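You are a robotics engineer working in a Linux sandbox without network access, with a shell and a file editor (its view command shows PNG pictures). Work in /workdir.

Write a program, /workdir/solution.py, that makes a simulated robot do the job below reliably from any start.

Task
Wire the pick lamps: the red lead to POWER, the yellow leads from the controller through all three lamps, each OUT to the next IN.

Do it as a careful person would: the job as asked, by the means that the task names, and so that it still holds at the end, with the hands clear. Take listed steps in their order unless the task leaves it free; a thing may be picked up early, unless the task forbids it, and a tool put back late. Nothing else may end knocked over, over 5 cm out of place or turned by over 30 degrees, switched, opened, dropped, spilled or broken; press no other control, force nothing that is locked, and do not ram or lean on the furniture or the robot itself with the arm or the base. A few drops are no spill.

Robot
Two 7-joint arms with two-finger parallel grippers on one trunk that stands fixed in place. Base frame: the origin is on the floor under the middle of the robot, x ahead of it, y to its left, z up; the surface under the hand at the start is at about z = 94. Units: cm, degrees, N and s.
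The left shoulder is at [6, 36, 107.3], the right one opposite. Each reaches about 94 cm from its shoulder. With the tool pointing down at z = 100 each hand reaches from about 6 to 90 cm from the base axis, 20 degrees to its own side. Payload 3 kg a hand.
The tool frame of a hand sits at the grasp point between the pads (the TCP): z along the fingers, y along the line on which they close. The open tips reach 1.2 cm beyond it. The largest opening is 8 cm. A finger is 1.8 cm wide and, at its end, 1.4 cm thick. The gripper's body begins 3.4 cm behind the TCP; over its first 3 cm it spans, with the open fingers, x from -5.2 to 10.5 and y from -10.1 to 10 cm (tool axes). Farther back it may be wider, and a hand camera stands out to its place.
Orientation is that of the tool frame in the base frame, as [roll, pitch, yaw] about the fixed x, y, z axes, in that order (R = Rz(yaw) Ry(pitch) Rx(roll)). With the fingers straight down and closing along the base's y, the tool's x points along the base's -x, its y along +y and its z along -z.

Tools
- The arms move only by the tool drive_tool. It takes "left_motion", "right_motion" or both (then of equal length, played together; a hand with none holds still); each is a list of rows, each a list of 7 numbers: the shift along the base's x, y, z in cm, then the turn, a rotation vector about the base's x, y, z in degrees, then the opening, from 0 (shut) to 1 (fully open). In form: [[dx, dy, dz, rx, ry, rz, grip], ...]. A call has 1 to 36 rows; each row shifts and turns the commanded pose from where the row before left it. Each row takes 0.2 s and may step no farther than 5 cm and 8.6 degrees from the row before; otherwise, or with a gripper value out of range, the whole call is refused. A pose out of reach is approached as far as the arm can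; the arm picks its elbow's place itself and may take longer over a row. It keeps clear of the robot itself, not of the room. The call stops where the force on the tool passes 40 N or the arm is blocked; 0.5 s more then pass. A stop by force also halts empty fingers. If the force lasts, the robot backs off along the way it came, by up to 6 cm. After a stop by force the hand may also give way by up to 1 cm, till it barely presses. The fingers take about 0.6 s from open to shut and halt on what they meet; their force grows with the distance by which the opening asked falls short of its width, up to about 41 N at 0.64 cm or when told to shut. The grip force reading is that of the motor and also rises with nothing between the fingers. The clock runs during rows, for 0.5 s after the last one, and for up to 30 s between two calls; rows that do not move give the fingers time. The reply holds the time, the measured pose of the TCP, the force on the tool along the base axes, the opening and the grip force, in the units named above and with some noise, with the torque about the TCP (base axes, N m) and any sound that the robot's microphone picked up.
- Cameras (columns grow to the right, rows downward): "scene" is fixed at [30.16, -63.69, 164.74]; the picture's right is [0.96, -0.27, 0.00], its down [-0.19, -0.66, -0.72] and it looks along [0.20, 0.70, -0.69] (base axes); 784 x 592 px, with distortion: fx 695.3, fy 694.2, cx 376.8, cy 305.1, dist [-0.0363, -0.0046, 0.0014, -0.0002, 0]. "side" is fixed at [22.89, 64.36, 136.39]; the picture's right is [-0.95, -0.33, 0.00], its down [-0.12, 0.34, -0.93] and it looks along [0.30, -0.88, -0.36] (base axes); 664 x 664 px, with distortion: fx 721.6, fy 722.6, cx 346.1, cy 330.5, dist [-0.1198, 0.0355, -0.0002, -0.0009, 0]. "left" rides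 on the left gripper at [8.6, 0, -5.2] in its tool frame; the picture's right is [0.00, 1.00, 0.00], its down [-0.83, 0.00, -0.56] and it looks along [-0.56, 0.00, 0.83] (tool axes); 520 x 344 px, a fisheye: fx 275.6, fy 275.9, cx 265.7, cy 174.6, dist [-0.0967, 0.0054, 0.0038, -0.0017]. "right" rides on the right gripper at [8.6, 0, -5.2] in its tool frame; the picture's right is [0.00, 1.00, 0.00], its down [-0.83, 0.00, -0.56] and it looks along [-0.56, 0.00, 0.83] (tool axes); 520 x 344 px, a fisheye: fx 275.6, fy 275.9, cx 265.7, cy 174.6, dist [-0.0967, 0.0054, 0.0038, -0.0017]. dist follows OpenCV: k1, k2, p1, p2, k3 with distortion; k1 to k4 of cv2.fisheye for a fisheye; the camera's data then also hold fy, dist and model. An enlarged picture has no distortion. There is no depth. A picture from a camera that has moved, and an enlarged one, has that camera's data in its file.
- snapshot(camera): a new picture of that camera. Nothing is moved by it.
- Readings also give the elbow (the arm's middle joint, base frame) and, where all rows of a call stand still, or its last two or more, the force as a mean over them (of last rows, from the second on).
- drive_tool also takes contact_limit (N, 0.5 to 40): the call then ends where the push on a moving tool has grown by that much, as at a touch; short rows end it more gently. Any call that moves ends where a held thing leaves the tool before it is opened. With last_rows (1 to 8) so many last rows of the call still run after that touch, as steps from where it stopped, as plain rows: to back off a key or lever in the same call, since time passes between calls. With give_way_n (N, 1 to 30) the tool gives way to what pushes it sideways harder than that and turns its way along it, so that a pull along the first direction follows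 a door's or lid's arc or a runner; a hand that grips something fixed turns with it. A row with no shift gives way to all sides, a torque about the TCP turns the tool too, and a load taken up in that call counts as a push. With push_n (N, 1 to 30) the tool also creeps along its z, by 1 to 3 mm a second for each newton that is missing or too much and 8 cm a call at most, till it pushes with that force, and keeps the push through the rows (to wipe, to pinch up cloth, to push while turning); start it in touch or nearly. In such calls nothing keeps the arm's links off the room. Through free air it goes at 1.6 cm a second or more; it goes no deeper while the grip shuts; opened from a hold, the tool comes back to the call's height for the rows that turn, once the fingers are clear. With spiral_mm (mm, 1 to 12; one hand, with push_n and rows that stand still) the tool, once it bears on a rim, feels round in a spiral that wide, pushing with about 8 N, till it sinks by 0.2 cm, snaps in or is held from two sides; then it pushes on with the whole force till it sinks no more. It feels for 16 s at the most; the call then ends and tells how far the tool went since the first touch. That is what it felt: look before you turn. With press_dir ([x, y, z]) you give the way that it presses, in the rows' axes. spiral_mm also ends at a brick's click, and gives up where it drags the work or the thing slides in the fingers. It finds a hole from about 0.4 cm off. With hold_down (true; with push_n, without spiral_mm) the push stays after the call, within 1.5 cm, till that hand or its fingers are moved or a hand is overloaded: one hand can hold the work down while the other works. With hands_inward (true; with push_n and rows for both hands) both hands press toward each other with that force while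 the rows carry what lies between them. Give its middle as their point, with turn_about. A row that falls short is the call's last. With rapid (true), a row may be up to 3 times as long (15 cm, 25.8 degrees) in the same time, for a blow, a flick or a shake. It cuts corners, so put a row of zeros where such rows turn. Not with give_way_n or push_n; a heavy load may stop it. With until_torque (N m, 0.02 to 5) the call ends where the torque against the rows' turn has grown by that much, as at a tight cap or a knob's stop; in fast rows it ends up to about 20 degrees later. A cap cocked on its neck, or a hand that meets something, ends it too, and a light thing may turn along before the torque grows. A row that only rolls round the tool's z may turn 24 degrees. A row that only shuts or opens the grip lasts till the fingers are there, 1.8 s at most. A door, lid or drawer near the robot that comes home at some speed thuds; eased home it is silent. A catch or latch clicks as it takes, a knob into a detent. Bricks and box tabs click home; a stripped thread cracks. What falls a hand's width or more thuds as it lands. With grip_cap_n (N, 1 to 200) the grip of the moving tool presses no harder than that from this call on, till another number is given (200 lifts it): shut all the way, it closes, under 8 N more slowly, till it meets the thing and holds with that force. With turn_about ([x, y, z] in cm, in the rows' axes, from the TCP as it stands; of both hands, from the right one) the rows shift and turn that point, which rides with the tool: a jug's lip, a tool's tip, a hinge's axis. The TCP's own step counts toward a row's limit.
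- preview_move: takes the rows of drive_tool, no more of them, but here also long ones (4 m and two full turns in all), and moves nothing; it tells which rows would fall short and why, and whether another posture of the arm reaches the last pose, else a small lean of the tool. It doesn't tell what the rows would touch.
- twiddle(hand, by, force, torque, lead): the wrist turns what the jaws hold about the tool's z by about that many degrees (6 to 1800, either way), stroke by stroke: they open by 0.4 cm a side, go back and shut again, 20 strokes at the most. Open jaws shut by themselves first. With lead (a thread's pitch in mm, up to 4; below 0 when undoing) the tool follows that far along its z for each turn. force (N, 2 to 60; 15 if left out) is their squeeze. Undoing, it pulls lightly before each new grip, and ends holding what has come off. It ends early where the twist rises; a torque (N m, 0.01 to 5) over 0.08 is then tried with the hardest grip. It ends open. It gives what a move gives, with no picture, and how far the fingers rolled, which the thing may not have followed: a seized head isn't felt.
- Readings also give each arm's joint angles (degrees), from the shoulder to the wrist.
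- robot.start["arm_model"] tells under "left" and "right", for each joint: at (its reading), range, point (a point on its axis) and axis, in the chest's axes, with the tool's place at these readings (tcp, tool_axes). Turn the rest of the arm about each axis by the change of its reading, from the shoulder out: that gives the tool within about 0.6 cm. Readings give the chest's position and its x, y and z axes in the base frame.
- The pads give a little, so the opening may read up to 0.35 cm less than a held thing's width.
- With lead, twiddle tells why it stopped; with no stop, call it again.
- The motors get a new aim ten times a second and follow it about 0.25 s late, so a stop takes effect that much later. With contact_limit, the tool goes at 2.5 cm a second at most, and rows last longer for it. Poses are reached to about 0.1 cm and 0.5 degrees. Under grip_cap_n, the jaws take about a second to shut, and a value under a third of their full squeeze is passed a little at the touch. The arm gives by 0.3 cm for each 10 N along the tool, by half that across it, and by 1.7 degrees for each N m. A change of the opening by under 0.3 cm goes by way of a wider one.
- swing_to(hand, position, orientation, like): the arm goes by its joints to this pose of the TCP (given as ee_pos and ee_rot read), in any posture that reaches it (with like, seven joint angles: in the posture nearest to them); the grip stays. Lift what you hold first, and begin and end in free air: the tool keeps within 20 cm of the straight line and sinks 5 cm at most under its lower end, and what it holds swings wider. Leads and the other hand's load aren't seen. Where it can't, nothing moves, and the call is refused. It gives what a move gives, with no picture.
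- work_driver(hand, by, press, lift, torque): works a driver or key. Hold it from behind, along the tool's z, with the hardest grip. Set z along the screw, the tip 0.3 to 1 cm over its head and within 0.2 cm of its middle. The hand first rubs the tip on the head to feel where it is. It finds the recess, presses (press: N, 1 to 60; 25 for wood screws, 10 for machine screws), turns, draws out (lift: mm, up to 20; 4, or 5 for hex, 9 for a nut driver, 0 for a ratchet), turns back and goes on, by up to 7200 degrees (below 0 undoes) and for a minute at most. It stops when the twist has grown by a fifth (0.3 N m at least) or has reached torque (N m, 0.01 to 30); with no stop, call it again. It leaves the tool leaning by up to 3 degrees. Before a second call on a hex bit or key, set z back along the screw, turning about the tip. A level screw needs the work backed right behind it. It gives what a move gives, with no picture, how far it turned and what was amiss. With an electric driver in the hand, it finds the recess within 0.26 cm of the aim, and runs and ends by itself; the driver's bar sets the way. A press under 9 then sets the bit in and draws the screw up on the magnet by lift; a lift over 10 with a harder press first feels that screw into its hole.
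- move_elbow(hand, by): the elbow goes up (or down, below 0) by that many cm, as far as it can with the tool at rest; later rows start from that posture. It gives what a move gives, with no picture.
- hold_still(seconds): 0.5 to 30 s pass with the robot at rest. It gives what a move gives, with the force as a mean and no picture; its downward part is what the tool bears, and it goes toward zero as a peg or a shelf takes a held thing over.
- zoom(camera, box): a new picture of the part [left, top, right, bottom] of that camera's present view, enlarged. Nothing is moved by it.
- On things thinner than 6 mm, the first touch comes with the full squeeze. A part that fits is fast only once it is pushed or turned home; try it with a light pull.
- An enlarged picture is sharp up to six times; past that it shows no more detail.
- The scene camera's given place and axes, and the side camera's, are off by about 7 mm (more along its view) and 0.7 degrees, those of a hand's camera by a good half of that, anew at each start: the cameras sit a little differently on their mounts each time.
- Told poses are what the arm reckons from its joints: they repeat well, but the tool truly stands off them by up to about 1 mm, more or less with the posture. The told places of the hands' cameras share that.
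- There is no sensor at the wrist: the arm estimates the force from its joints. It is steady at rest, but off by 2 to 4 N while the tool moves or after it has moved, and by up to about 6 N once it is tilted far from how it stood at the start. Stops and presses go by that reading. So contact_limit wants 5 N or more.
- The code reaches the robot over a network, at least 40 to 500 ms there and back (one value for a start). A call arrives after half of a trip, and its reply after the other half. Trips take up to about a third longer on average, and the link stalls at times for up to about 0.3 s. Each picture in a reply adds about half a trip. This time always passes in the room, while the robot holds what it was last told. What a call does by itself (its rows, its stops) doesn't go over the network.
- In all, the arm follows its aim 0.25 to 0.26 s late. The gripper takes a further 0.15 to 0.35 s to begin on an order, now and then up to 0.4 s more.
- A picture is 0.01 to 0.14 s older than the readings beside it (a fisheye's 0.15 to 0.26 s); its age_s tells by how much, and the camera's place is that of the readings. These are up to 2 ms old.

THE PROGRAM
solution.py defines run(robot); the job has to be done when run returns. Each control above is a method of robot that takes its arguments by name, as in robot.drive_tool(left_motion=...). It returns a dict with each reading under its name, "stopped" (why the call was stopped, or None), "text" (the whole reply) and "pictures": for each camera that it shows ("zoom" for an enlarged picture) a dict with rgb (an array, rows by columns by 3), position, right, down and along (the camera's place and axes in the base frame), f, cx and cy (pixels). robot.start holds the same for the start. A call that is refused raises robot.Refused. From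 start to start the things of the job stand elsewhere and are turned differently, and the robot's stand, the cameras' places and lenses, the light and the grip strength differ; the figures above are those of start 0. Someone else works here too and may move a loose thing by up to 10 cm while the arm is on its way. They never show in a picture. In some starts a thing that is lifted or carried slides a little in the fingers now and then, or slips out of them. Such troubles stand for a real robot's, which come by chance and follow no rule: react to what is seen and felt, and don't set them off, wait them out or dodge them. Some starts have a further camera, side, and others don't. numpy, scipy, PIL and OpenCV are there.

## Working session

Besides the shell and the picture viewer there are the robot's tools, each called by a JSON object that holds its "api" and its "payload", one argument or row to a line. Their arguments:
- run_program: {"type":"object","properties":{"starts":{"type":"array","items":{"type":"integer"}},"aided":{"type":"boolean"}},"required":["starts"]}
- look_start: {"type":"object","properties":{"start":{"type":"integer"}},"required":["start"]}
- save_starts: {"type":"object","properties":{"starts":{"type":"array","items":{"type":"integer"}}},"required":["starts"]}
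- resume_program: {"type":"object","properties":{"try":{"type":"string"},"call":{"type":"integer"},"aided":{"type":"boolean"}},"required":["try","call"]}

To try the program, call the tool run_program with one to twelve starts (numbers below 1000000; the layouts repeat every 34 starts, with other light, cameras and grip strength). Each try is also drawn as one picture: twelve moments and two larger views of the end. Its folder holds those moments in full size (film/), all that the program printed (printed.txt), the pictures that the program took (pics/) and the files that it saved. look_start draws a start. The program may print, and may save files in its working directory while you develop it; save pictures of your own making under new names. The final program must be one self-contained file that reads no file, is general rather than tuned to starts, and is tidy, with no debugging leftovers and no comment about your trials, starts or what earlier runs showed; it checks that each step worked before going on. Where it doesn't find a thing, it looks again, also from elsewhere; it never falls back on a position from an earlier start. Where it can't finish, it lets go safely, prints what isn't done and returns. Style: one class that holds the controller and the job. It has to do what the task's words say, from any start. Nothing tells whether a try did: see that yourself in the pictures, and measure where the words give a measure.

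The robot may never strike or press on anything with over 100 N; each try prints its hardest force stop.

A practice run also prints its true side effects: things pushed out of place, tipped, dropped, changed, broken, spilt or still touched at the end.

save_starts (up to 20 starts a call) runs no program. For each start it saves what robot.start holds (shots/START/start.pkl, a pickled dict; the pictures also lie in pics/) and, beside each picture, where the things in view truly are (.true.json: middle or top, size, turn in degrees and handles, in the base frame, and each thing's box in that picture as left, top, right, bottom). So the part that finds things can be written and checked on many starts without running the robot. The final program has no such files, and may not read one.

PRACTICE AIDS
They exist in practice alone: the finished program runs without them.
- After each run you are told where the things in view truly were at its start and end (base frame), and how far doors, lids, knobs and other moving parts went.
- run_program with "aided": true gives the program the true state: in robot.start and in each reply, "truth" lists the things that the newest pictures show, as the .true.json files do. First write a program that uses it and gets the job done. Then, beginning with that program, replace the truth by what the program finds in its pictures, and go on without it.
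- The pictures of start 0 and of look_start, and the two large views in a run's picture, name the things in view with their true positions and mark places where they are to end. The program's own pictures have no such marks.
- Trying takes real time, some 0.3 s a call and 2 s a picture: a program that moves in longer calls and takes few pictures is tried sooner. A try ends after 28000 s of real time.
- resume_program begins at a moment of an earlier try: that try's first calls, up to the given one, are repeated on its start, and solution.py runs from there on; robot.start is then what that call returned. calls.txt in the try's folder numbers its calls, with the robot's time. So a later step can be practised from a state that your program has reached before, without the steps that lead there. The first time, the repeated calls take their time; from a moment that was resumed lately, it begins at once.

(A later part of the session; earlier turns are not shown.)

{"api": "run_program", "payload": {
  "starts": [5016,5018,5019,5022,5024,5025,5026,5027,5029,5032,5033]
}}

```text
start 5016: the program ran to its end; ended at 391 s after 223 calls; force stops 0; side effects: none; picture: runs/021_start5016/film.png
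truly, at the start (base frame, cm): red lead middle [52.7, 10.1, 94.4]; red plug middle [60.0, 5.9, 94.8], turned -90.0 degrees; yellow lead middle [50.1, -0.8, 94.3]; yellow plug middle [58.8, 2.3, 94.8], turned -96.0 degrees; yellow plug middle [58.1, -5.6, 94.8], turned -96.0 degrees; yellow lead middle [52.0, -17.9, 94.3]; yellow plug middle [59.8, -13.0, 94.8], turned -84.0 degrees; yellow plug middle [60.7, -21.0, 94.8], turned -84.0 degrees; yellow lead middle [52.0, -30.5, 94.3]; yellow plug middle [61.2, -30.9, 94.8], turned -118.0 degrees; yellow plug middle [57.4, -38.0, 94.8], turned -118.0 degrees; terminal power switch middle [68.0, -49.0, 115.8], turned to 30.0 degrees (shut -30.0, open 30.0); dish lid middle [81.0, -30.8, 111.6], turned -90.0 degrees; next order key middle [68.5, -57.5, 116.2], slid to -0.0 (shut 0.0, open 0.3); pumpkin slice middle [80.8, -30.6, 108.5], turned -90.0 degrees; long dish middle [81.0, -30.6, 108.7], turned -90.0 degrees
truly, at the end (base frame, cm): red lead middle [54.1, 9.3, 95.1]; red plug middle [62.8, 6.2, 97.6], turned -90.0 degrees; yellow lead middle [54.5, -3.6, 96.5]; yellow plug middle [62.8, -0.2, 97.6], turned -90.0 degrees; yellow plug middle [62.8, -7.1, 97.6], turned -90.0 degrees; yellow lead middle [54.5, -16.9, 96.4]; yellow plug middle [62.8, -13.5, 97.6], turned -90.0 degrees; yellow plug middle [62.8, -20.4, 97.5], turned -90.0 degrees; yellow lead middle [54.5, -30.1, 96.2]; yellow plug middle [62.7, -26.7, 97.5], turned -92.0 degrees; yellow plug middle [62.8, -33.7, 97.5], turned -90.0 degrees; terminal power switch middle [68.0, -49.0, 115.8], turned to 30.0 degrees (shut -30.0, open 30.0); next order key middle [68.5, -57.5, 116.2], slid to -0.0 (shut 0.0, open 0.3); cancel key middle [68.5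, -64.0, 116.2], slid to -0.0 (shut 0.0, open 0.3)
truly, parts that move: terminal power switch turns from -30 (shut) to 30 (open) degrees: 30 at the start, 30 to 30 on the way, 30 at the end; next order key slides from 0 (shut) to 3 (open) mm: -0 at the start, -0 to -0 on the way, -0 at the end; cancel key slides from 0 (shut) to 3 (open) mm: -0 at the start, -0 to -0 on the way, -0 at the end; top tool drawer unit drawer slides from 0 (shut) to 480 (open) mm: 0 at the start, 0 to 0 on the way, 0 at the end; second tool drawer unit drawer slides from 0 (shut) to 480 (open) mm: 0 at the start, 0 to 0 on the way, 0 at the end
The pick lamps are wired.

start 5018: the program ran to its end; ended at 307 s after 177 calls; force stops 0; side effects: none; picture: runs/021_start5018/film.png
truly, at the start (base frame, cm): red lead middle [50.9, 26.2, 94.4]; red plug middle [55.3, 20.3, 94.8], turned -91.0 degrees; yellow lead middle [52.5, 9.6, 94.3]; yellow plug middle [59.0, 16.2, 94.8], turned -70.0 degrees; yellow plug middle [61.7, 8.7, 94.8], turned -70.0 degrees; yellow lead middle [44.4, -3.1, 94.3]; yellow plug middle [52.1, 2.0, 94.8], turned -82.0 degrees; yellow plug middle [53.3, -5.9, 94.8], turned -82.0 degrees; yellow lead middle [37.5, -11.9, 94.3]; yellow plug middle [46.0, -8.3, 94.8], turned -92.0 degrees; yellow plug middle [45.7, -16.3, 94.8], turned -92.0 degrees; terminal power switch middle [68.0, -34.0, 115.8], turned to 30.0 degrees (shut -30.0, open 30.0); next order key middle [68.4, -42.5, 116.2], slid to -0.0 (shut 0.0, open 0.3); cancel key middle [68.4, -49.0, 116.2], slid to -0.0 (shut 0.0, open 0.3); dish lid middle [81.0, -15.8, 111.6], turned -90.0 degrees; dish lid middle [81.0, -45.2, 130.7], turned -90.0 degrees
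truly, at the end (base frame, cm): red lead middle [54.1, 24.8, 95.2]; red plug middle [62.8, 21.2, 97.6], turned -90.0 degrees; yellow lead middle [54.5, 11.2, 96.5]; yellow plug middle [62.8, 14.8, 97.6], turned -91.0 degrees; yellow plug middle [62.7, 7.8, 97.6], turned -88.0 degrees; yellow lead middle [54.5, -1.9, 96.5]; yellow plug middle [62.8, 1.5, 97.6], turned -90.0 degrees; yellow plug middle [62.8, -5.4, 97.6], turned -90.0 degrees; yellow lead middle [54.5, -15.2, 96.5]; yellow plug middle [62.8, -11.8, 97.6], turned -90.0 degrees; yellow plug middle [62.8, -18.7, 97.6], turned -90.0 degrees; next order key middle [68.4, -42.5, 116.2], slid to -0.0 (shut 0.0, open 0.3); terminal power switch middle [68.0, -34.0, 115.8], turned to 30.0 degrees (shut -30.0, open 30.0); cancel key middle [68.4, -49.0, 116.2], slid to -0.0 (shut 0.0, open 0.3); long dish middle [81.0, -45.0, 127.8], turned -90.0 degrees; dish lid middle [81.0, -45.2, 130.7], turned -90.0 degrees
truly, parts that move: terminal power switch turns from -30 (shut) to 30 (open) degrees: 30 at the start, 30 to 30 on the way, 30 at the end; next order key slides from 0 (shut) to 3 (open) mm: -0 at the start, -0 to -0 on the way, -0 at the end; cancel key slides from 0 (shut) to 3 (open) mm: -0 at the start, -0 to -0 on the way, -0 at the end; top tool drawer unit drawer slides from 0 (shut) to 480 (open) mm: 0 at the start, 0 to 0 on the way, 0 at the end; second tool drawer unit drawer slides from 0 (shut) to 480 (open) mm: 0 at the start, 0 to 0 on the way, 0 at the end
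The pick lamps are wired.

start 5019: the program ran to its end; ended at 322 s after 193 calls; force stops 0; side effects: none; picture: runs/021_start5019/film.png
truly, at the start (base frame, cm): red lead middle [46.6, 16.1, 94.4]; red plug middle [52.1, 10.8, 94.8], turned -92.0 degrees; yellow lead middle [44.7, -1.1, 94.3]; yellow plug middle [50.0, 6.4, 94.8], turned -60.0 degrees; yellow plug middle [53.9, -0.5, 94.8], turned -60.0 degrees; yellow lead middle [46.2, -14.1, 94.3]; yellow plug middle [54.0, -9.2, 94.8], turned -84.0 degrees; yellow plug middle [54.9, -17.1, 94.8], turned -83.0 degrees; yellow lead middle [39.3, -27.4, 94.3]; yellow plug middle [46.5, -21.5, 94.8], turned -76.0 degrees; yellow plug middle [48.4, -29.3, 94.8], turned -76.0 degrees; terminal power switch middle [63.0, -44.0, 115.8], turned to 30.0 degrees (shut -30.0, open 30.0); dish lid middle [76.0, -25.8, 111.6], turned -90.0 degrees; next order key middle [63.4, -52.5, 116.2], slid to -0.0 (shut 0.0, open 0.3); pumpkin slice middle [75.8, -25.6, 108.5], turned -90.0 degrees; dish lid middle [76.0, -55.2, 130.7], turned -90.0 degrees
truly, at the end (base frame, cm): red lead middle [49.1, 14.5, 95.1]; red plug middle [57.8, 11.2, 97.6], turned -90.0 degrees; yellow lead middle [49.5, 1.3, 96.5]; yellow plug middle [57.8, 4.8, 97.6], turned -90.0 degrees; yellow plug middle [57.8, -2.1, 97.6], turned -90.0 degrees; yellow lead middle [49.5, -11.9, 96.1]; yellow plug middle [57.7, -8.5, 97.5], turned -90.0 degrees; yellow plug middle [57.7, -15.4, 97.5], turned -90.0 degrees; yellow lead middle [49.5, -25.2, 96.6]; yellow plug middle [57.8, -21.8, 97.6], turned -91.0 degrees; yellow plug middle [57.8, -28.7, 97.6], turned -90.0 degrees; terminal power switch middle [63.0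, -44.0, 115.8], turned to 30.0 degrees (shut -30.0, open 30.0); next order key middle [63.4, -52.5, 116.2], slid to -0.0 (shut 0.0, open 0.3); cancel key middle [63.4, -59.0, 116.2], slid to -0.0 (shut 0.0, open 0.3); long dish middle [76.0, -55.0, 127.8], turned -90.0 degrees; firm tofu block middle [76.0, -55.0, 127.7], turned -90.0 degrees
truly, parts that move: terminal power switch turns from -30 (shut) to 30 (open) degrees: 30 at the start, 30 to 30 on the way, 30 at the end; next order key slides from 0 (shut) to 3 (open) mm: -0 at the start, -0 to -0 on the way, -0 at the end; cancel key slides from 0 (shut) to 3 (open) mm: -0 at the start, -0 to -0 on the way, -0 at the end; top tool drawer unit drawer slides from 0 (shut) to 480 (open) mm: 0 at the start, 0 to 0 on the way, 0 at the end; second tool drawer unit drawer slides from 0 (shut) to 480 (open) mm: 0 at the start, 0 to 0 on the way, 0 at the end
The pick lamps are wired.

start 5022: the program ran to its end; ended at 347 s after 187 calls; force stops 0; side effects: none; picture: runs/021_start5022/film.png
truly, at the start (base frame, cm): red lead middle [61.7, 31.0, 94.4]; red plug middle [67.4, 26.0, 94.8], turned -91.0 degrees; yellow lead middle [53.0, 19.0, 94.3]; yellow plug middle [62.1, 21.0, 94.8], turned -104.0 degrees; yellow plug middle [60.2, 13.2, 94.8], turned -104.0 degrees; yellow lead middle [60.1, 2.1, 94.3]; yellow plug middle [68.0, 7.0, 94.8], turned -84.0 degrees; yellow plug middle [68.9, -1.0, 94.8], turned -84.0 degrees; yellow lead middle [54.5, -18.4, 94.3]; yellow plug middle [58.6, -10.1, 94.8], turned -52.0 degrees; yellow plug middle [63.5, -16.4, 94.8], turned -52.0 degrees; terminal power switch middle [78.0, -29.0, 115.8], turned to 30.0 degrees (shut -30.0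, open 30.0); next order key middle [78.4, -37.5, 116.2], slid to -0.0 (shut 0.0, open 0.3); cancel key middle [78.4, -44.0, 116.2], slid to -0.0 (shut 0.0, open 0.3); dish lid middle [91.0, -10.8, 111.6], turned -90.0 degrees
truly, at the end (base frame, cm): red lead middle [64.1, 29.5, 95.1]; red plug middle [72.8, 26.2, 97.6], turned -90.0 degrees; yellow lead middle [64.5, 16.3, 96.6]; yellow plug middle [72.8, 19.8, 97.6], turned -90.0 degrees; yellow plug middle [72.8, 12.9, 97.6], turned -89.0 degrees; yellow lead middle [64.5, 3.1, 96.6]; yellow plug middle [72.8, 6.5, 97.6], turned -90.0 degrees; yellow plug middle [72.8, -0.4, 97.6], turned -90.0 degrees; yellow lead middle [64.5, -10.3, 96.5]; yellow plug middle [72.8, -6.8, 97.6], turned -90.0 degrees; yellow plug middle [72.8, -13.7, 97.6], turned -90.0 degrees; cancel key middle [78.4, -44.0, 116.2], slid to -0.0 (shut 0.0, open 0.3); next order key middle [78.4, -37.5, 116.2], slid to -0.0 (shut 0.0, open 0.3); terminal power switch middle [78.0, -29.0, 115.8], turned to 30.0 degrees (shut -30.0, open 30.0)
truly, parts that move: terminal power switch turns from -30 (shut) to 30 (open) degrees: 30 at the start, 30 to 30 on the way, 30 at the end; next order key slides from 0 (shut) to 3 (open) mm: -0 at the start, -0 to -0 on the way, -0 at the end; cancel key slides from 0 (shut) to 3 (open) mm: -0 at the start, -0 to -0 on the way, -0 at the end; top tool drawer unit drawer slides from 0 (shut) to 480 (open) mm: 0 at the start, 0 to 0 on the way, 0 at the end; second tool drawer unit drawer slides from 0 (shut) to 480 (open) mm: 0 at the start, 0 to 0 on the way, 0 at the end
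The pick lamps are wired.

start 5024: the program ran to its end; ended at 392 s after 187 calls; force stops 0; side effects: none; picture: runs/021_start5024/film.png
truly, at the start (base frame, cm): red lead middle [55.9, 31.3, 94.4]; red plug middle [60.4, 25.7, 94.8], turned -90.0 degrees; yellow lead middle [56.2, 18.4, 94.3]; yellow plug middle [64.5, 22.4, 94.8], turned -90.0 degrees; yellow plug middle [64.5, 14.4, 94.8], turned -90.0 degrees; yellow lead middle [51.1, 3.3, 94.3]; yellow plug middle [60.2, 5.0, 94.8], turned -105.0 degrees; yellow plug middle [58.0, -2.8, 94.8], turned -105.0 degrees; yellow lead middle [57.7, -15.5, 94.3]; yellow plug middle [66.5, -12.6, 94.8], turned -98.0 degrees; yellow plug middle [65.4, -20.6, 94.8], turned -98.0 degrees; terminal power switch middle [73.0, -29.0, 115.8], turned to 30.0 degrees (shut -30.0, open 30.0); next order key middle [73.4, -37.5, 116.2], slid to -0.0 (shut 0.0, open 0.3); cancel key middle [73.4, -44.0, 116.2], slid to -0.0 (shut 0.0, open 0.3); dish lid middle [86.0, -10.8, 111.6], turned -90.0 degrees; long dish middle [86.0, -40.0, 127.8], turned -90.0 degrees
truly, at the end (base frame, cm): red lead middle [59.1, 29.7, 95.2]; red plug middle [67.8, 26.2, 97.6], turned -90.0 degrees; yellow lead middle [59.5, 16.4, 96.6]; yellow plug middle [67.8, 19.8, 97.6], turned -90.0 degrees; yellow plug middle [67.8, 12.9, 97.6], turned -90.0 degrees; yellow lead middle [59.5, 3.0, 96.6]; yellow plug middle [67.8, 6.5, 97.6], turned -90.0 degrees; yellow plug middle [67.8, -0.5, 97.6], turned -89.0 degrees; yellow lead middle [59.5, -10.2, 96.5]; yellow plug middle [67.8, -6.8, 97.6], turned -90.0 degrees; yellow plug middle [67.8, -13.7, 97.6], turned -90.0 degrees; cancel key middle [73.4, -44.0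, 116.2], slid to -0.0 (shut 0.0, open 0.3); next order key middle [73.4, -37.5, 116.2], slid to -0.0 (shut 0.0, open 0.3); terminal power switch middle [73.0, -29.0, 115.8], turned to 30.0 degrees (shut -30.0, open 30.0)
truly, parts that move: terminal power switch turns from -30 (shut) to 30 (open) degrees: 30 at the start, 30 to 30 on the way, 30 at the end; next order key slides from 0 (shut) to 3 (open) mm: -0 at the start, -0 to -0 on the way, -0 at the end; cancel key slides from 0 (shut) to 3 (open) mm: -0 at the start, -0 to -0 on the way, -0 at the end; top tool drawer unit drawer slides from 0 (shut) to 480 (open) mm: 0 at the start, 0 to 0 on the way, 0 at the end; second tool drawer unit drawer slides from 0 (shut) to 480 (open) mm: 0 at the start, 0 to 0 on the way, 0 at the end
The pick lamps are wired.

start 5025: the program ran to its end; ended at 351 s after 187 calls; force stops 0; side effects: none; picture: runs/021_start5025/film.png
truly, at the start (base frame, cm): red lead middle [57.3, 30.4, 94.4]; red plug middle [64.1, 25.8, 94.8], turned -91.0 degrees; yellow lead middle [51.5, 15.3, 94.3]; yellow plug middle [58.7, 21.0, 94.8], turned -77.0 degrees; yellow plug middle [60.5, 13.2, 94.8], turned -77.0 degrees; yellow lead middle [53.3, -0.9, 94.3]; yellow plug middle [59.4, 6.0, 94.8], turned -67.0 degrees; yellow plug middle [62.5, -1.4, 94.8], turned -67.0 degrees; yellow lead middle [47.9, -15.6, 94.3]; yellow plug middle [52.9, -7.9, 94.8], turned -58.0 degrees; yellow plug middle [57.1, -14.7, 94.8], turned -58.0 degrees; terminal power switch middle [73.0, -29.0, 115.8], turned to 30.0 degrees (shut -30.0, open 30.0); next order key middle [73.4, -37.5, 116.2], slid to -0.0 (shut 0.0, open 0.3); cancel key middle [73.4, -44.0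, 116.2], slid to -0.0 (shut 0.0, open 0.3); dish lid middle [86.0, -10.8, 111.6], turned -90.0 degrees; dish lid middle [86.0, -40.2, 130.7], turned -90.0 degrees
truly, at the end (base frame, cm): red lead middle [59.1, 29.4, 95.1]; red plug middle [67.8, 26.2, 97.6], turned -90.0 degrees; yellow lead middle [59.5, 16.3, 96.5]; yellow plug middle [67.8, 19.8, 97.6], turned -90.0 degrees; yellow plug middle [67.8, 12.9, 97.6], turned -90.0 degrees; yellow lead middle [59.5, 3.0, 96.5]; yellow plug middle [67.8, 6.5, 97.6], turned -90.0 degrees; yellow plug middle [67.8, -0.4, 97.6], turned -90.0 degrees; yellow lead middle [59.5, -10.3, 96.5]; yellow plug middle [67.8, -6.8, 97.6], turned -90.0 degrees; yellow plug middle [67.8, -13.7, 97.6], turned -90.0 degrees; cancel key middle [73.4, -44.0, 116.2], slid to -0.0 (shut 0.0, open 0.3); next order key middle [73.4, -37.5, 116.2], slid to -0.0 (shut 0.0, open 0.3); terminal power switch middle [73.0, -29.0, 115.8], turned to 30.0 degrees (shut -30.0, open 30.0)
truly, parts that move: terminal power switch turns from -30 (shut) to 30 (open) degrees: 30 at the start, 30 to 30 on the way, 30 at the end; next order key slides from 0 (shut) to 3 (open) mm: -0 at the start, -0 to -0 on the way, -0 at the end; cancel key slides from 0 (shut) to 3 (open) mm: -0 at the start, -0 to -0 on the way, -0 at the end; top tool drawer unit drawer slides from 0 (shut) to 480 (open) mm: 0 at the start, 0 to 0 on the way, 0 at the end; second tool drawer unit drawer slides from 0 (shut) to 480 (open) mm: 0 at the start, 0 to 0 on the way, 0 at the end
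The pick lamps are wired.

start 5026: the program ran to its end; ended at 361 s after 207 calls; force stops 0; side effects: none; picture: runs/021_start5026/film.png
truly, at the start (base frame, cm): red lead middle [61.3, 25.8, 94.4]; red plug middle [66.4, 20.8, 94.8], turned -84.0 degrees; yellow lead middle [55.7, 12.3, 94.3]; yellow plug middle [63.7, 16.9, 94.8], turned -86.0 degrees; yellow plug middle [64.3, 8.9, 94.8], turned -86.0 degrees; yellow lead middle [54.4, -1.0, 94.3]; yellow plug middle [63.4, 1.0, 94.8], turned -103.0 degrees; yellow plug middle [61.7, -6.8, 94.8], turned -103.0 degrees; yellow lead middle [57.9, -10.6, 94.3]; yellow plug middle [67.3, -11.9, 94.8], turned -126.0 degrees; yellow plug middle [62.6, -18.3, 94.8], turned -126.0 degrees; terminal power switch middle [78.0, -34.0, 115.8], turned to 30.0 degrees (shut -30.0, open 30.0); next order key middle [78.4, -42.5, 116.2], slid to -0.0 (shut 0.0, open 0.3); dish lid middle [91.0, -15.8, 111.6], turned -90.0 degrees; pumpkin slice middle [90.8, -15.6, 108.5], turned -90.0 degrees; cancel key middle [78.4, -49.0, 116.2], slid to -0.0 (shut 0.0, open 0.3)
truly, at the end (base frame, cm): red lead middle [64.1, 24.7, 95.2]; red plug middle [72.8, 21.2, 97.6], turned -89.0 degrees; yellow lead middle [64.5, 11.4, 96.6]; yellow plug middle [72.8, 14.8, 97.6], turned -90.0 degrees; yellow plug middle [72.8, 7.9, 97.6], turned -90.0 degrees; yellow lead middle [64.5, -1.8, 96.5]; yellow plug middle [72.8, 1.5, 97.6], turned -90.0 degrees; yellow plug middle [72.8, -5.4, 97.6], turned -91.0 degrees; yellow lead middle [64.4, -15.6, 96.5]; yellow plug middle [72.8, -11.8, 97.6], turned -90.0 degrees; yellow plug middle [72.7, -18.6, 97.6], turned -92.0 degrees; next order key middle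 [78.4, -42.5, 116.2], slid to -0.0 (shut 0.0, open 0.3); terminal power switch middle [78.0, -34.0, 115.8], turned to 30.0 degrees (shut -30.0, open 30.0); cancel key middle [78.4, -49.0, 116.2], slid to -0.0 (shut 0.0, open 0.3)
truly, parts that move: terminal power switch turns from -30 (shut) to 30 (open) degrees: 30 at the start, 30 to 30 on the way, 30 at the end; next order key slides from 0 (shut) to 3 (open) mm: -0 at the start, -0 to -0 on the way, -0 at the end; cancel key slides from 0 (shut) to 3 (open) mm: -0 at the start, -0 to -0 on the way, -0 at the end; top tool drawer unit drawer slides from 0 (shut) to 480 (open) mm: 0 at the start, 0 to 0 on the way, 0 at the end; second tool drawer unit drawer slides from 0 (shut) to 480 (open) mm: 0 at the start, 0 to 0 on the way, 0 at the end
The pick lamps are wired.

start 5027: the program ran to its end; ended at 305 s after 179 calls; force stops 0; side effects: none; picture: runs/021_start5027/film.png
truly, at the start (base frame, cm): red lead middle [46.4, 21.1, 94.4]; red plug middle [51.8, 16.0, 94.8], turned -90.0 degrees; yellow lead middle [44.0, 8.4, 94.3]; yellow plug middle [52.3, 12.7, 94.8], turned -89.0 degrees; yellow plug middle [52.5, 4.7, 94.8], turned -88.0 degrees; yellow lead middle [47.9, -9.1, 94.3]; yellow plug middle [55.8, -4.3, 94.8], turned -84.0 degrees; yellow plug middle [56.6, -12.2, 94.8], turned -84.0 degrees; yellow lead middle [43.9, -27.0, 94.3]; yellow plug middle [49.8, -19.9, 94.8], turned -65.0 degrees; yellow plug middle [53.1, -27.2, 94.8], turned -65.0 degrees; terminal power switch middle [63.0, -39.0, 115.8], turned to 30.0 degrees (shut -30.0, open 30.0); dish lid middle [76.0, -20.8, 111.6], turned -90.0 degrees; next order key middle [63.5, -47.5, 116.2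], slid to -0.0 (shut 0.0, open 0.3); pumpkin slice middle [75.8, -20.6, 108.5], turned -90.0 degrees; long dish middle [76.0, -20.6, 108.7], turned -90.0 degrees
truly, at the end (base frame, cm): red lead middle [49.1, 19.6, 95.1]; red plug middle [57.8, 16.2, 97.6], turned -90.0 degrees; yellow lead middle [49.5, 6.4, 96.3]; yellow plug middle [57.7, 9.8, 97.5], turned -90.0 degrees; yellow plug middle [57.8, 2.9, 97.6], turned -90.0 degrees; yellow lead middle [49.5, -6.8, 96.5]; yellow plug middle [57.7, -3.4, 97.6], turned -92.0 degrees; yellow plug middle [57.8, -10.4, 97.6], turned -90.0 degrees; yellow lead middle [49.5, -20.2, 96.5]; yellow plug middle [57.8, -16.8, 97.6], turned -90.0 degrees; yellow plug middle [57.8, -23.7, 97.6], turned -90.0 degrees; terminal power switch middle [63.0, -39.0, 115.8], turned to 30.0 degrees (shut -30.0, open 30.0); next order key middle [63.5, -47.5, 116.2], slid to -0.0 (shut 0.0, open 0.3); cancel key middle [63.5, -54.0, 116.2], slid to -0.0 (shut 0.0, open 0.3); long dish middle [76.0, -50.0, 127.8], turned -90.0 degrees; dish lid middle [76.0, -50.2, 130.7], turned -90.0 degrees
truly, parts that move: terminal power switch turns from -30 (shut) to 30 (open) degrees: 30 at the start, 30 to 30 on the way, 30 at the end; next order key slides from 0 (shut) to 3 (open) mm: -0 at the start, -0 to -0 on the way, -0 at the end; cancel key slides from 0 (shut) to 3 (open) mm: -0 at the start, -0 to -0 on the way, -0 at the end; top tool drawer unit drawer slides from 0 (shut) to 480 (open) mm: 0 at the start, 0 to 0 on the way, 0 at the end; second tool drawer unit drawer slides from 0 (shut) to 480 (open) mm: 0 at the start, 0 to 0 on the way, 0 at the end
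The pick lamps are wired.

start 5029: the program ran to its end; ended at 298 s after 179 calls; force stops 0; side effects: none; picture: runs/021_start5029/film.png
truly, at the start (base frame, cm): red lead middle [57.9, 15.0, 94.4]; red plug middle [65.5, 10.2, 94.8], turned -97.0 degrees; yellow lead middle [49.0, 5.2, 94.3]; yellow plug middle [58.1, 6.7, 94.8], turned -106.0 degrees; yellow plug middle [55.9, -1.0, 94.8], turned -106.0 degrees; yellow lead middle [53.1, -16.1, 94.3]; yellow plug middle [58.9, -9.1, 94.8], turned -66.0 degrees; yellow plug middle [62.3, -15.6, 94.8], turned -62.0 degrees; yellow lead middle [53.1, -26.1, 94.3]; yellow plug middle [62.4, -26.0, 94.8], turned -114.0 degrees; yellow plug middle [58.9, -33.2, 94.8], turned -113.0 degrees; terminal power switch middle [73.0, -44.0, 115.8], turned to 30.0 degrees (shut -30.0, open 30.0); next order key middle [73.4, -52.5, 116.2], slid to -0.0 (shut 0.0, open 0.3); dish lid middle [86.0, -25.8, 111.6], turned -90.0 degrees; pumpkin slice middle [85.8, -25.6, 108.5], turned -90.0 degrees; long dish middle [86.0, -25.6, 108.7], turned -90.0 degrees
truly, at the end (base frame, cm): red lead middle [59.1, 14.0, 95.0]; red plug middle [67.7, 11.1, 97.5], turned -89.0 degrees; yellow lead middle [59.5, 1.3, 96.5]; yellow plug middle [67.8, 4.8, 97.6], turned -90.0 degrees; yellow plug middle [67.8, -2.1, 97.6], turned -90.0 degrees; yellow lead middle [59.5, -12.0, 96.6]; yellow plug middle [67.8, -8.5, 97.6], turned -90.0 degrees; yellow plug middle [67.8, -15.4, 97.6], turned -90.0 degrees; yellow lead middle [59.5, -25.2, 96.5]; yellow plug middle [67.8, -21.8, 97.6], turned -90.0 degrees; yellow plug middle [67.8, -28.7, 97.6], turned -90.0 degrees; terminal power switch middle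 [73.0, -44.0, 115.8], turned to 30.0 degrees (shut -30.0, open 30.0); next order key middle [73.4, -52.5, 116.2], slid to -0.0 (shut 0.0, open 0.3); cancel key middle [73.4, -59.0, 116.2], slid to -0.0 (shut 0.0, open 0.3)
truly, parts that move: terminal power switch turns from -30 (shut) to 30 (open) degrees: 30 at the start, 30 to 30 on the way, 30 at the end; next order key slides from 0 (shut) to 3 (open) mm: -0 at the start, -0 to -0 on the way, -0 at the end; cancel key slides from 0 (shut) to 3 (open) mm: -0 at the start, -0 to -0 on the way, -0 at the end; top tool drawer unit drawer slides from 0 (shut) to 480 (open) mm: 0 at the start, 0 to 0 on the way, 0 at the end; second tool drawer unit drawer slides from 0 (shut) to 480 (open) mm: 0 at the start, 0 to 0 on the way, 0 at the end
The pick lamps are wired.

start 5032: the program ran to its end; ended at 347 s after 178 calls; force stops 0; side effects: none; picture: runs/021_start5032/film.png
truly, at the start (base frame, cm): red lead middle [51.9, 15.7, 94.4]; red plug middle [58.0, 10.9, 94.8], turned -86.0 degrees; yellow lead middle [47.0, 1.8, 94.3]; yellow plug middle [55.4, 5.6, 94.8], turned -91.0 degrees; yellow plug middle [55.3, -2.4, 94.8], turned -91.0 degrees; yellow lead middle [44.9, -12.1, 94.3]; yellow plug middle [53.6, -9.1, 94.8], turned -97.0 degrees; yellow plug middle [52.7, -17.1, 94.8], turned -97.0 degrees; yellow lead middle [44.2, -23.7, 94.3]; yellow plug middle [53.5, -23.2, 94.8], turned -112.0 degrees; yellow plug middle [50.5, -30.6, 94.8], turned -112.0 degrees; terminal power switch middle [68.0, -44.0, 115.8], turned to 30.0 degrees (shut -30.0, open 30.0); dish lid middle [81.0, -25.8, 111.6], turned -90.0 degrees; next order key middle [68.4, -52.5, 116.2],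 slid to -0.0 (shut 0.0, open 0.3); pumpkin slice middle [80.8, -25.6, 108.5], turned -90.0 degrees; long dish middle [81.0, -25.6, 108.7], turned -90.0 degrees
truly, at the end (base frame, cm): red lead middle [54.1, 14.8, 95.2]; red plug middle [62.8, 11.2, 97.6], turned -90.0 degrees; yellow lead middle [54.5, 1.2, 96.4]; yellow plug middle [62.7, 4.8, 97.5], turned -90.0 degrees; yellow plug middle [62.7, -2.2, 97.6], turned -88.0 degrees; yellow lead middle [54.5, -11.8, 96.5]; yellow plug middle [62.8, -8.5, 97.6], turned -90.0 degrees; yellow plug middle [62.7, -15.3, 97.6], turned -92.0 degrees; yellow lead middle [54.5, -25.2, 96.5]; yellow plug middle [62.8, -21.8, 97.6], turned -90.0 degrees; yellow plug middle [62.8, -28.7, 97.6], turned -90.0 degrees; terminal power switch middle [68.0, -44.0, 115.8], turned to 30.0 degrees (shut -30.0, open 30.0); next order key middle [68.4, -52.5, 116.2], slid to -0.0 (shut 0.0, open 0.3); cancel key middle [68.4, -59.0, 116.2], slid to -0.0 (shut 0.0, open 0.3); long dish middle [81.0, -55.0, 127.8], turned -90.0 degrees
truly, parts that move: terminal power switch turns from -30 (shut) to 30 (open) degrees: 30 at the start, 30 to 30 on the way, 30 at the end; next order key slides from 0 (shut) to 3 (open) mm: -0 at the start, -0 to -0 on the way, -0 at the end; cancel key slides from 0 (shut) to 3 (open) mm: -0 at the start, -0 to -0 on the way, -0 at the end; top tool drawer unit drawer slides from 0 (shut) to 480 (open) mm: 0 at the start, 0 to 0 on the way, 0 at the end; second tool drawer unit drawer slides from 0 (shut) to 480 (open) mm: 0 at the start, 0 to 0 on the way, 0 at the end
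The pick lamps are wired.

start 5033: the program ran to its end; ended at 335 s after 190 calls; force stops 0; side effects: none; picture: runs/021_start5033/film.png
truly, at the start (base frame, cm): red lead middle [51.4, 21.1, 94.4]; red plug middle [56.7, 15.9, 94.8], turned -89.0 degrees; yellow lead middle [48.6, 8.9, 94.3]; yellow plug middle [57.0, 12.7, 94.8], turned -91.0 degrees; yellow plug middle [56.8, 4.7, 94.8], turned -91.0 degrees; yellow lead middle [43.6, -9.9, 94.3]; yellow plug middle [50.4, -3.7, 94.8], turned -73.0 degrees; yellow plug middle [52.7, -11.4, 94.8], turned -73.0 degrees; yellow lead middle [50.0, -20.2, 94.3]; yellow plug middle [58.9, -17.8, 94.8], turned -101.0 degrees; yellow plug middle [57.4, -25.6, 94.8], turned -101.0 degrees; terminal power switch middle [68.0, -39.0, 115.8], turned to 30.0 degrees (shut -30.0, open 30.0); dish lid middle [81.0, -20.8, 111.6], turned -90.0 degrees; pumpkin slice middle [80.8, -20.6, 108.5], turned -90.0 degrees; next order key middle [68.4, -47.5, 116.2], slid to -0.0 (shut 0.0, open 0.3); long dish middle [81.0, -20.6, 108.7], turned -90.0 degrees
truly, at the end (base frame, cm): red lead middle [54.1, 19.6, 95.2]; red plug middle [62.8, 16.2, 97.6], turned -90.0 degrees; yellow lead middle [54.5, 6.4, 96.5]; yellow plug middle [62.8, 9.8, 97.6], turned -90.0 degrees; yellow plug middle [62.8, 2.9, 97.6], turned -90.0 degrees; yellow lead middle [54.5, -6.9, 96.5]; yellow plug middle [62.8, -3.5, 97.6], turned -91.0 degrees; yellow plug middle [62.8, -10.4, 97.6], turned -90.0 degrees; yellow lead middle [54.5, -20.3, 96.6]; yellow plug middle [62.8, -16.8, 97.6], turned -90.0 degrees; yellow plug middle [62.8, -23.8, 97.6], turned -89.0 degrees; terminal power switch middle [68.0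, -39.0, 115.8], turned to 30.0 degrees (shut -30.0, open 30.0); next order key middle [68.4, -47.5, 116.2], slid to -0.0 (shut 0.0, open 0.3); cancel key middle [68.4, -54.0, 116.2], slid to -0.0 (shut 0.0, open 0.3); long dish middle [81.0, -50.0, 127.8], turned -90.0 degrees; dish lid middle [81.0, -50.2, 130.7], turned -90.0 degrees
truly, parts that move: terminal power switch turns from -30 (shut) to 30 (open) degrees: 30 at the start, 30 to 30 on the way, 30 at the end; next order key slides from 0 (shut) to 3 (open) mm: -0 at the start, -0 to -0 on the way, -0 at the end; cancel key slides from 0 (shut) to 3 (open) mm: -0 at the start, -0 to -0 on the way, -0 at the end; top tool drawer unit drawer slides from 0 (shut) to 480 (open) mm: 0 at the start, 0 to 0 on the way, 0 at the end; second tool drawer unit drawer slides from 0 (shut) to 480 (open) mm: 0 at the start, 0 to 0 on the way, 0 at the end
The pick lamps are wired.
```

```bash
cd /workdir; cat runs/019_*/printed.txt runs/020_*/printed.txt runs/021_*/printed.txt | sort | uniq -c; ls runs/021_start5016; head -30 runs/021_start5016/calls.txt | cut -c1-220; ls runs/021_start5016/pics | tail -8
```

```text
     34 The pick lamps are wired.
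calls.txt
film
film.png
pics
printed.txt
solution.py
1 3.0 s drive_tool
2 4.6 s drive_tool
3 8.7 s drive_tool
4 11.1 s drive_tool
5 11.3 s snapshot
6 13.7 s drive_tool
7 13.9 s snapshot
8 17.0 s drive_tool
9 17.2 s snapshot
10 19.4 s drive_tool
11 19.6 s snapshot
12 21.2 s drive_tool
13 22.7 s drive_tool
14 22.9 s snapshot
15 24.8 s drive_tool
16 25.0 s snapshot
17 30.6 s drive_tool
18 30.8 s snapshot
19 32.6 s drive_tool
20 36.2 s drive_tool
21 37.7 s drive_tool
22 39.2 s drive_tool
23 40.1 s drive_tool
24 41.8 s drive_tool
25 42.0 s zoom
26 43.6 s drive_tool
27 47.4 s drive_tool
28 48.7 s drive_tool
29 50.0 s drive_tool
30 52.2 s drive_tool
255_right.json
255_right.png
257_right.json
257_right.png
259_right.json
259_right.png
261_right.json
261_right.png
```

View /workdir/runs/021_start5016/film.png

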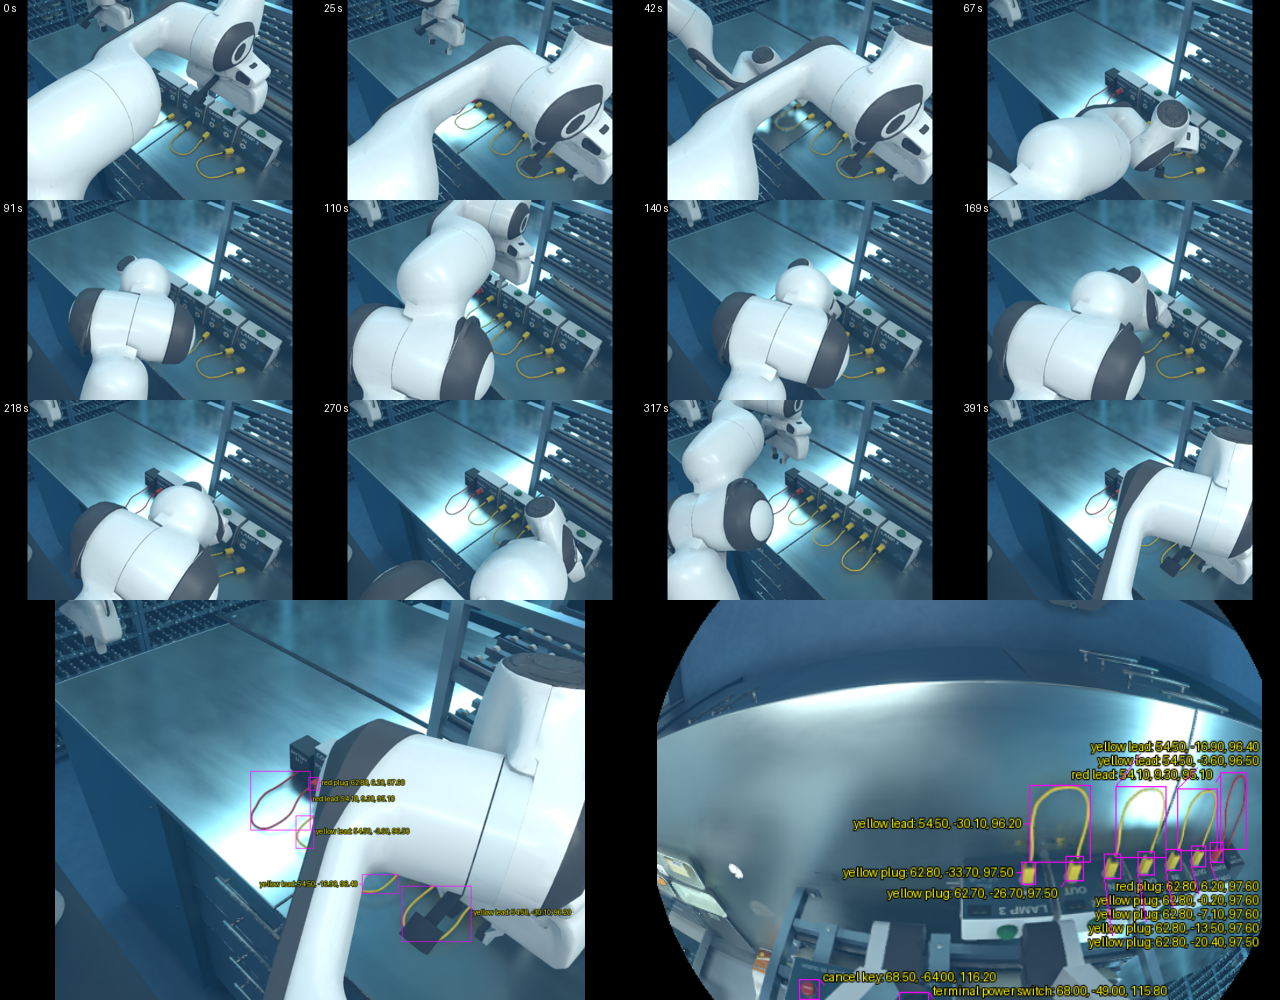

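```bash
cd /workdir; cat > /tmp/cls.py <<'E'
import glob,re
for d in sorted(glob.glob('runs/019_*')+glob.glob('runs/020_*')+glob.glob('runs/021_*')):
    s=''.join({'drive_tool':'d','snapshot':'s','zoom':'z'}[l.split()[3]] for l in open(d+'/calls.txt') if l.strip() and l.split()[0].isdigit())
    tugs=len(re.findall(r'sdsd{7}(?=dsds)',s))
    presses=len(re.findall(r'dsdsdsd{6}(?=dsds)',s))
    print(d[5:],len(s),'zooms',s.count('z'),'tugs',tugs,'presses',presses)
    if len(s)>200: print('   ',s)
E
python3 /tmp/cls.py; cmp solution.py runs/021_start5033/solution.py && cmp solution.py runs/019_start5031/solution.py && echo "solution.py is the tested file"; grep -nE "open\(|pickle|truth|/workdir|import (os|sys|dev)" solution.py
```

```text
019_start5000 230 zooms 7 tugs 1 presses 2
    ddddsdsdsdsddsdsdsddddddzdddddsdsdsdddddddsdsdsdsdsddddddzdddddsdsdsddddddzdddddsdsdddsdsdsdsddsdsdsddddddzdddddsdsdsddddddzdddddsdsdsdsddddddddsdsdsddddddzdddddsdsdsddddddzdddddsdsddsdsdsdsddsdsdsdddddddsdsdsdsddsdsdsdsddsdsdsdsd
019_start5001 177 zooms 7 tugs 0 presses 0
019_start5006 189 zooms 7 tugs 1 presses 0
019_start5008 179 zooms 8 tugs 0 presses 0
019_start5012 203 zooms 8 tugs 0 presses 2
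    ddddsdsdsdsddsdsdsddddddzdddddsdsdsdsdsddddddzdddddsdsdsddddddzdddddsdsdddsdsdsdsddsdsdsddddddzdddddsdsdsdddddddsdsdsddddddzdddddsdsdsdddddddsdsdsdsdsddddddzdddddsdsdsddddddzdzdddddsdsddsdsdsdsddsdsdsdsd
019_start5017 188 zooms 7 tugs 1 presses 0
019_start5020 188 zooms 7 tugs 1 presses 0
019_start5021 190 zooms 8 tugs 1 presses 0
019_start5023 190 zooms 8 tugs 1 presses 0
019_start5028 201 zooms 8 tugs 2 presses 0
    ddddsdsdsdsddsdsdsddddddzdddddsdsdsdsdsddddddzdddddsdsdsddddddzdddddsdsdddsdsdsdsddsdsdsddddddzdzdddddsdsdsddddddzdddddsdsdsdsddddddddsdsdsddddddzdddddsdsddddddddsdsdsddddddzdddddsdsddsdsdsdsddsdsdsdsd
019_start5030 199 zooms 7 tugs 2 presses 0
019_start5031 201 zooms 8 tugs 2 presses 0
    ddddsdsdsdsddsdsdsddddddzdddddsdsdsdsdsddddddzdzdddddsdsdsddddddzdddddsdsdddsdsdsdsddsdsdsddddddzdddddsdsdsddddddzdddddsdsdsdsddddddddsdsdsddddddzdddddsdsddddddddsdsdsddddddzdddddsdsddsdsdsdsddsdsdsdsd
020_start5002 179 zooms 8 tugs 0 presses 0
020_start5003 181 zooms 9 tugs 0 presses 0
020_start5004 177 zooms 7 tugs 0 presses 0
020_start5005 177 zooms 7 tugs 0 presses 0
020_start5007 179 zooms 8 tugs 0 presses 0
020_start5009 188 zooms 7 tugs 1 presses 0
020_start5010 177 zooms 7 tugs 0 presses 0
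020_start5011 177 zooms 7 tugs 0 presses 0
020_start5013 181 zooms 9 tugs 0 presses 0
020_start5014 177 zooms 7 tugs 0 presses 0
020_start5015 189 zooms 7 tugs 0 presses 1
021_start5016 223 zooms 15 tugs 0 presses 1
    ddddsdsdsdsddsdsdsddddddzdddddsdsdddsdsdsdsddsdsdsddddddzdddddsdsdsddddddzdzdzdddddsdsdsdsdsddddddzdzdzdddddsdsdsddddddzdzdzdddddsdsdsdsdsddddddzdzdddddsdsdsddddddzdzdddddsdsddsdsddsdsdsdsdsdsdsdddddddsdsddsdsddsdsdsdsdsdsd
021_start5018 177 zooms 7 tugs 0 presses 0
021_start5019 193 zooms 9 tugs 0 presses 1
021_start5022 187 zooms 7 tugs 0 presses 0
021_start5024 187 zooms 7 tugs 0 presses 0
021_start5025 187 zooms 7 tugs 0 presses 0
021_start5026 207 zooms 7 tugs 0 presses 1
    ddddsdsdsdsddsdsdsddddddzdddddsdsdsdsdsddddddzdddddsdsdsddddddzdddddsdsdddsdsdsdsddsdsdsddddddzdddddsdsdsddddddzdddddsdsdsdsdsddddddzdddddsdsdsddddddzdddddsdsddsdsdsdsddsdsdsdddddddsdsdsdsddsdsdsdsddsdsdsdsd
021_start5027 179 zooms 8 tugs 0 presses 0
021_start5029 179 zooms 8 tugs 0 presses 0
021_start5032 178 zooms 7 tugs 0 presses 0
021_start5033 190 zooms 8 tugs 1 presses 0
solution.py is the tested file
```

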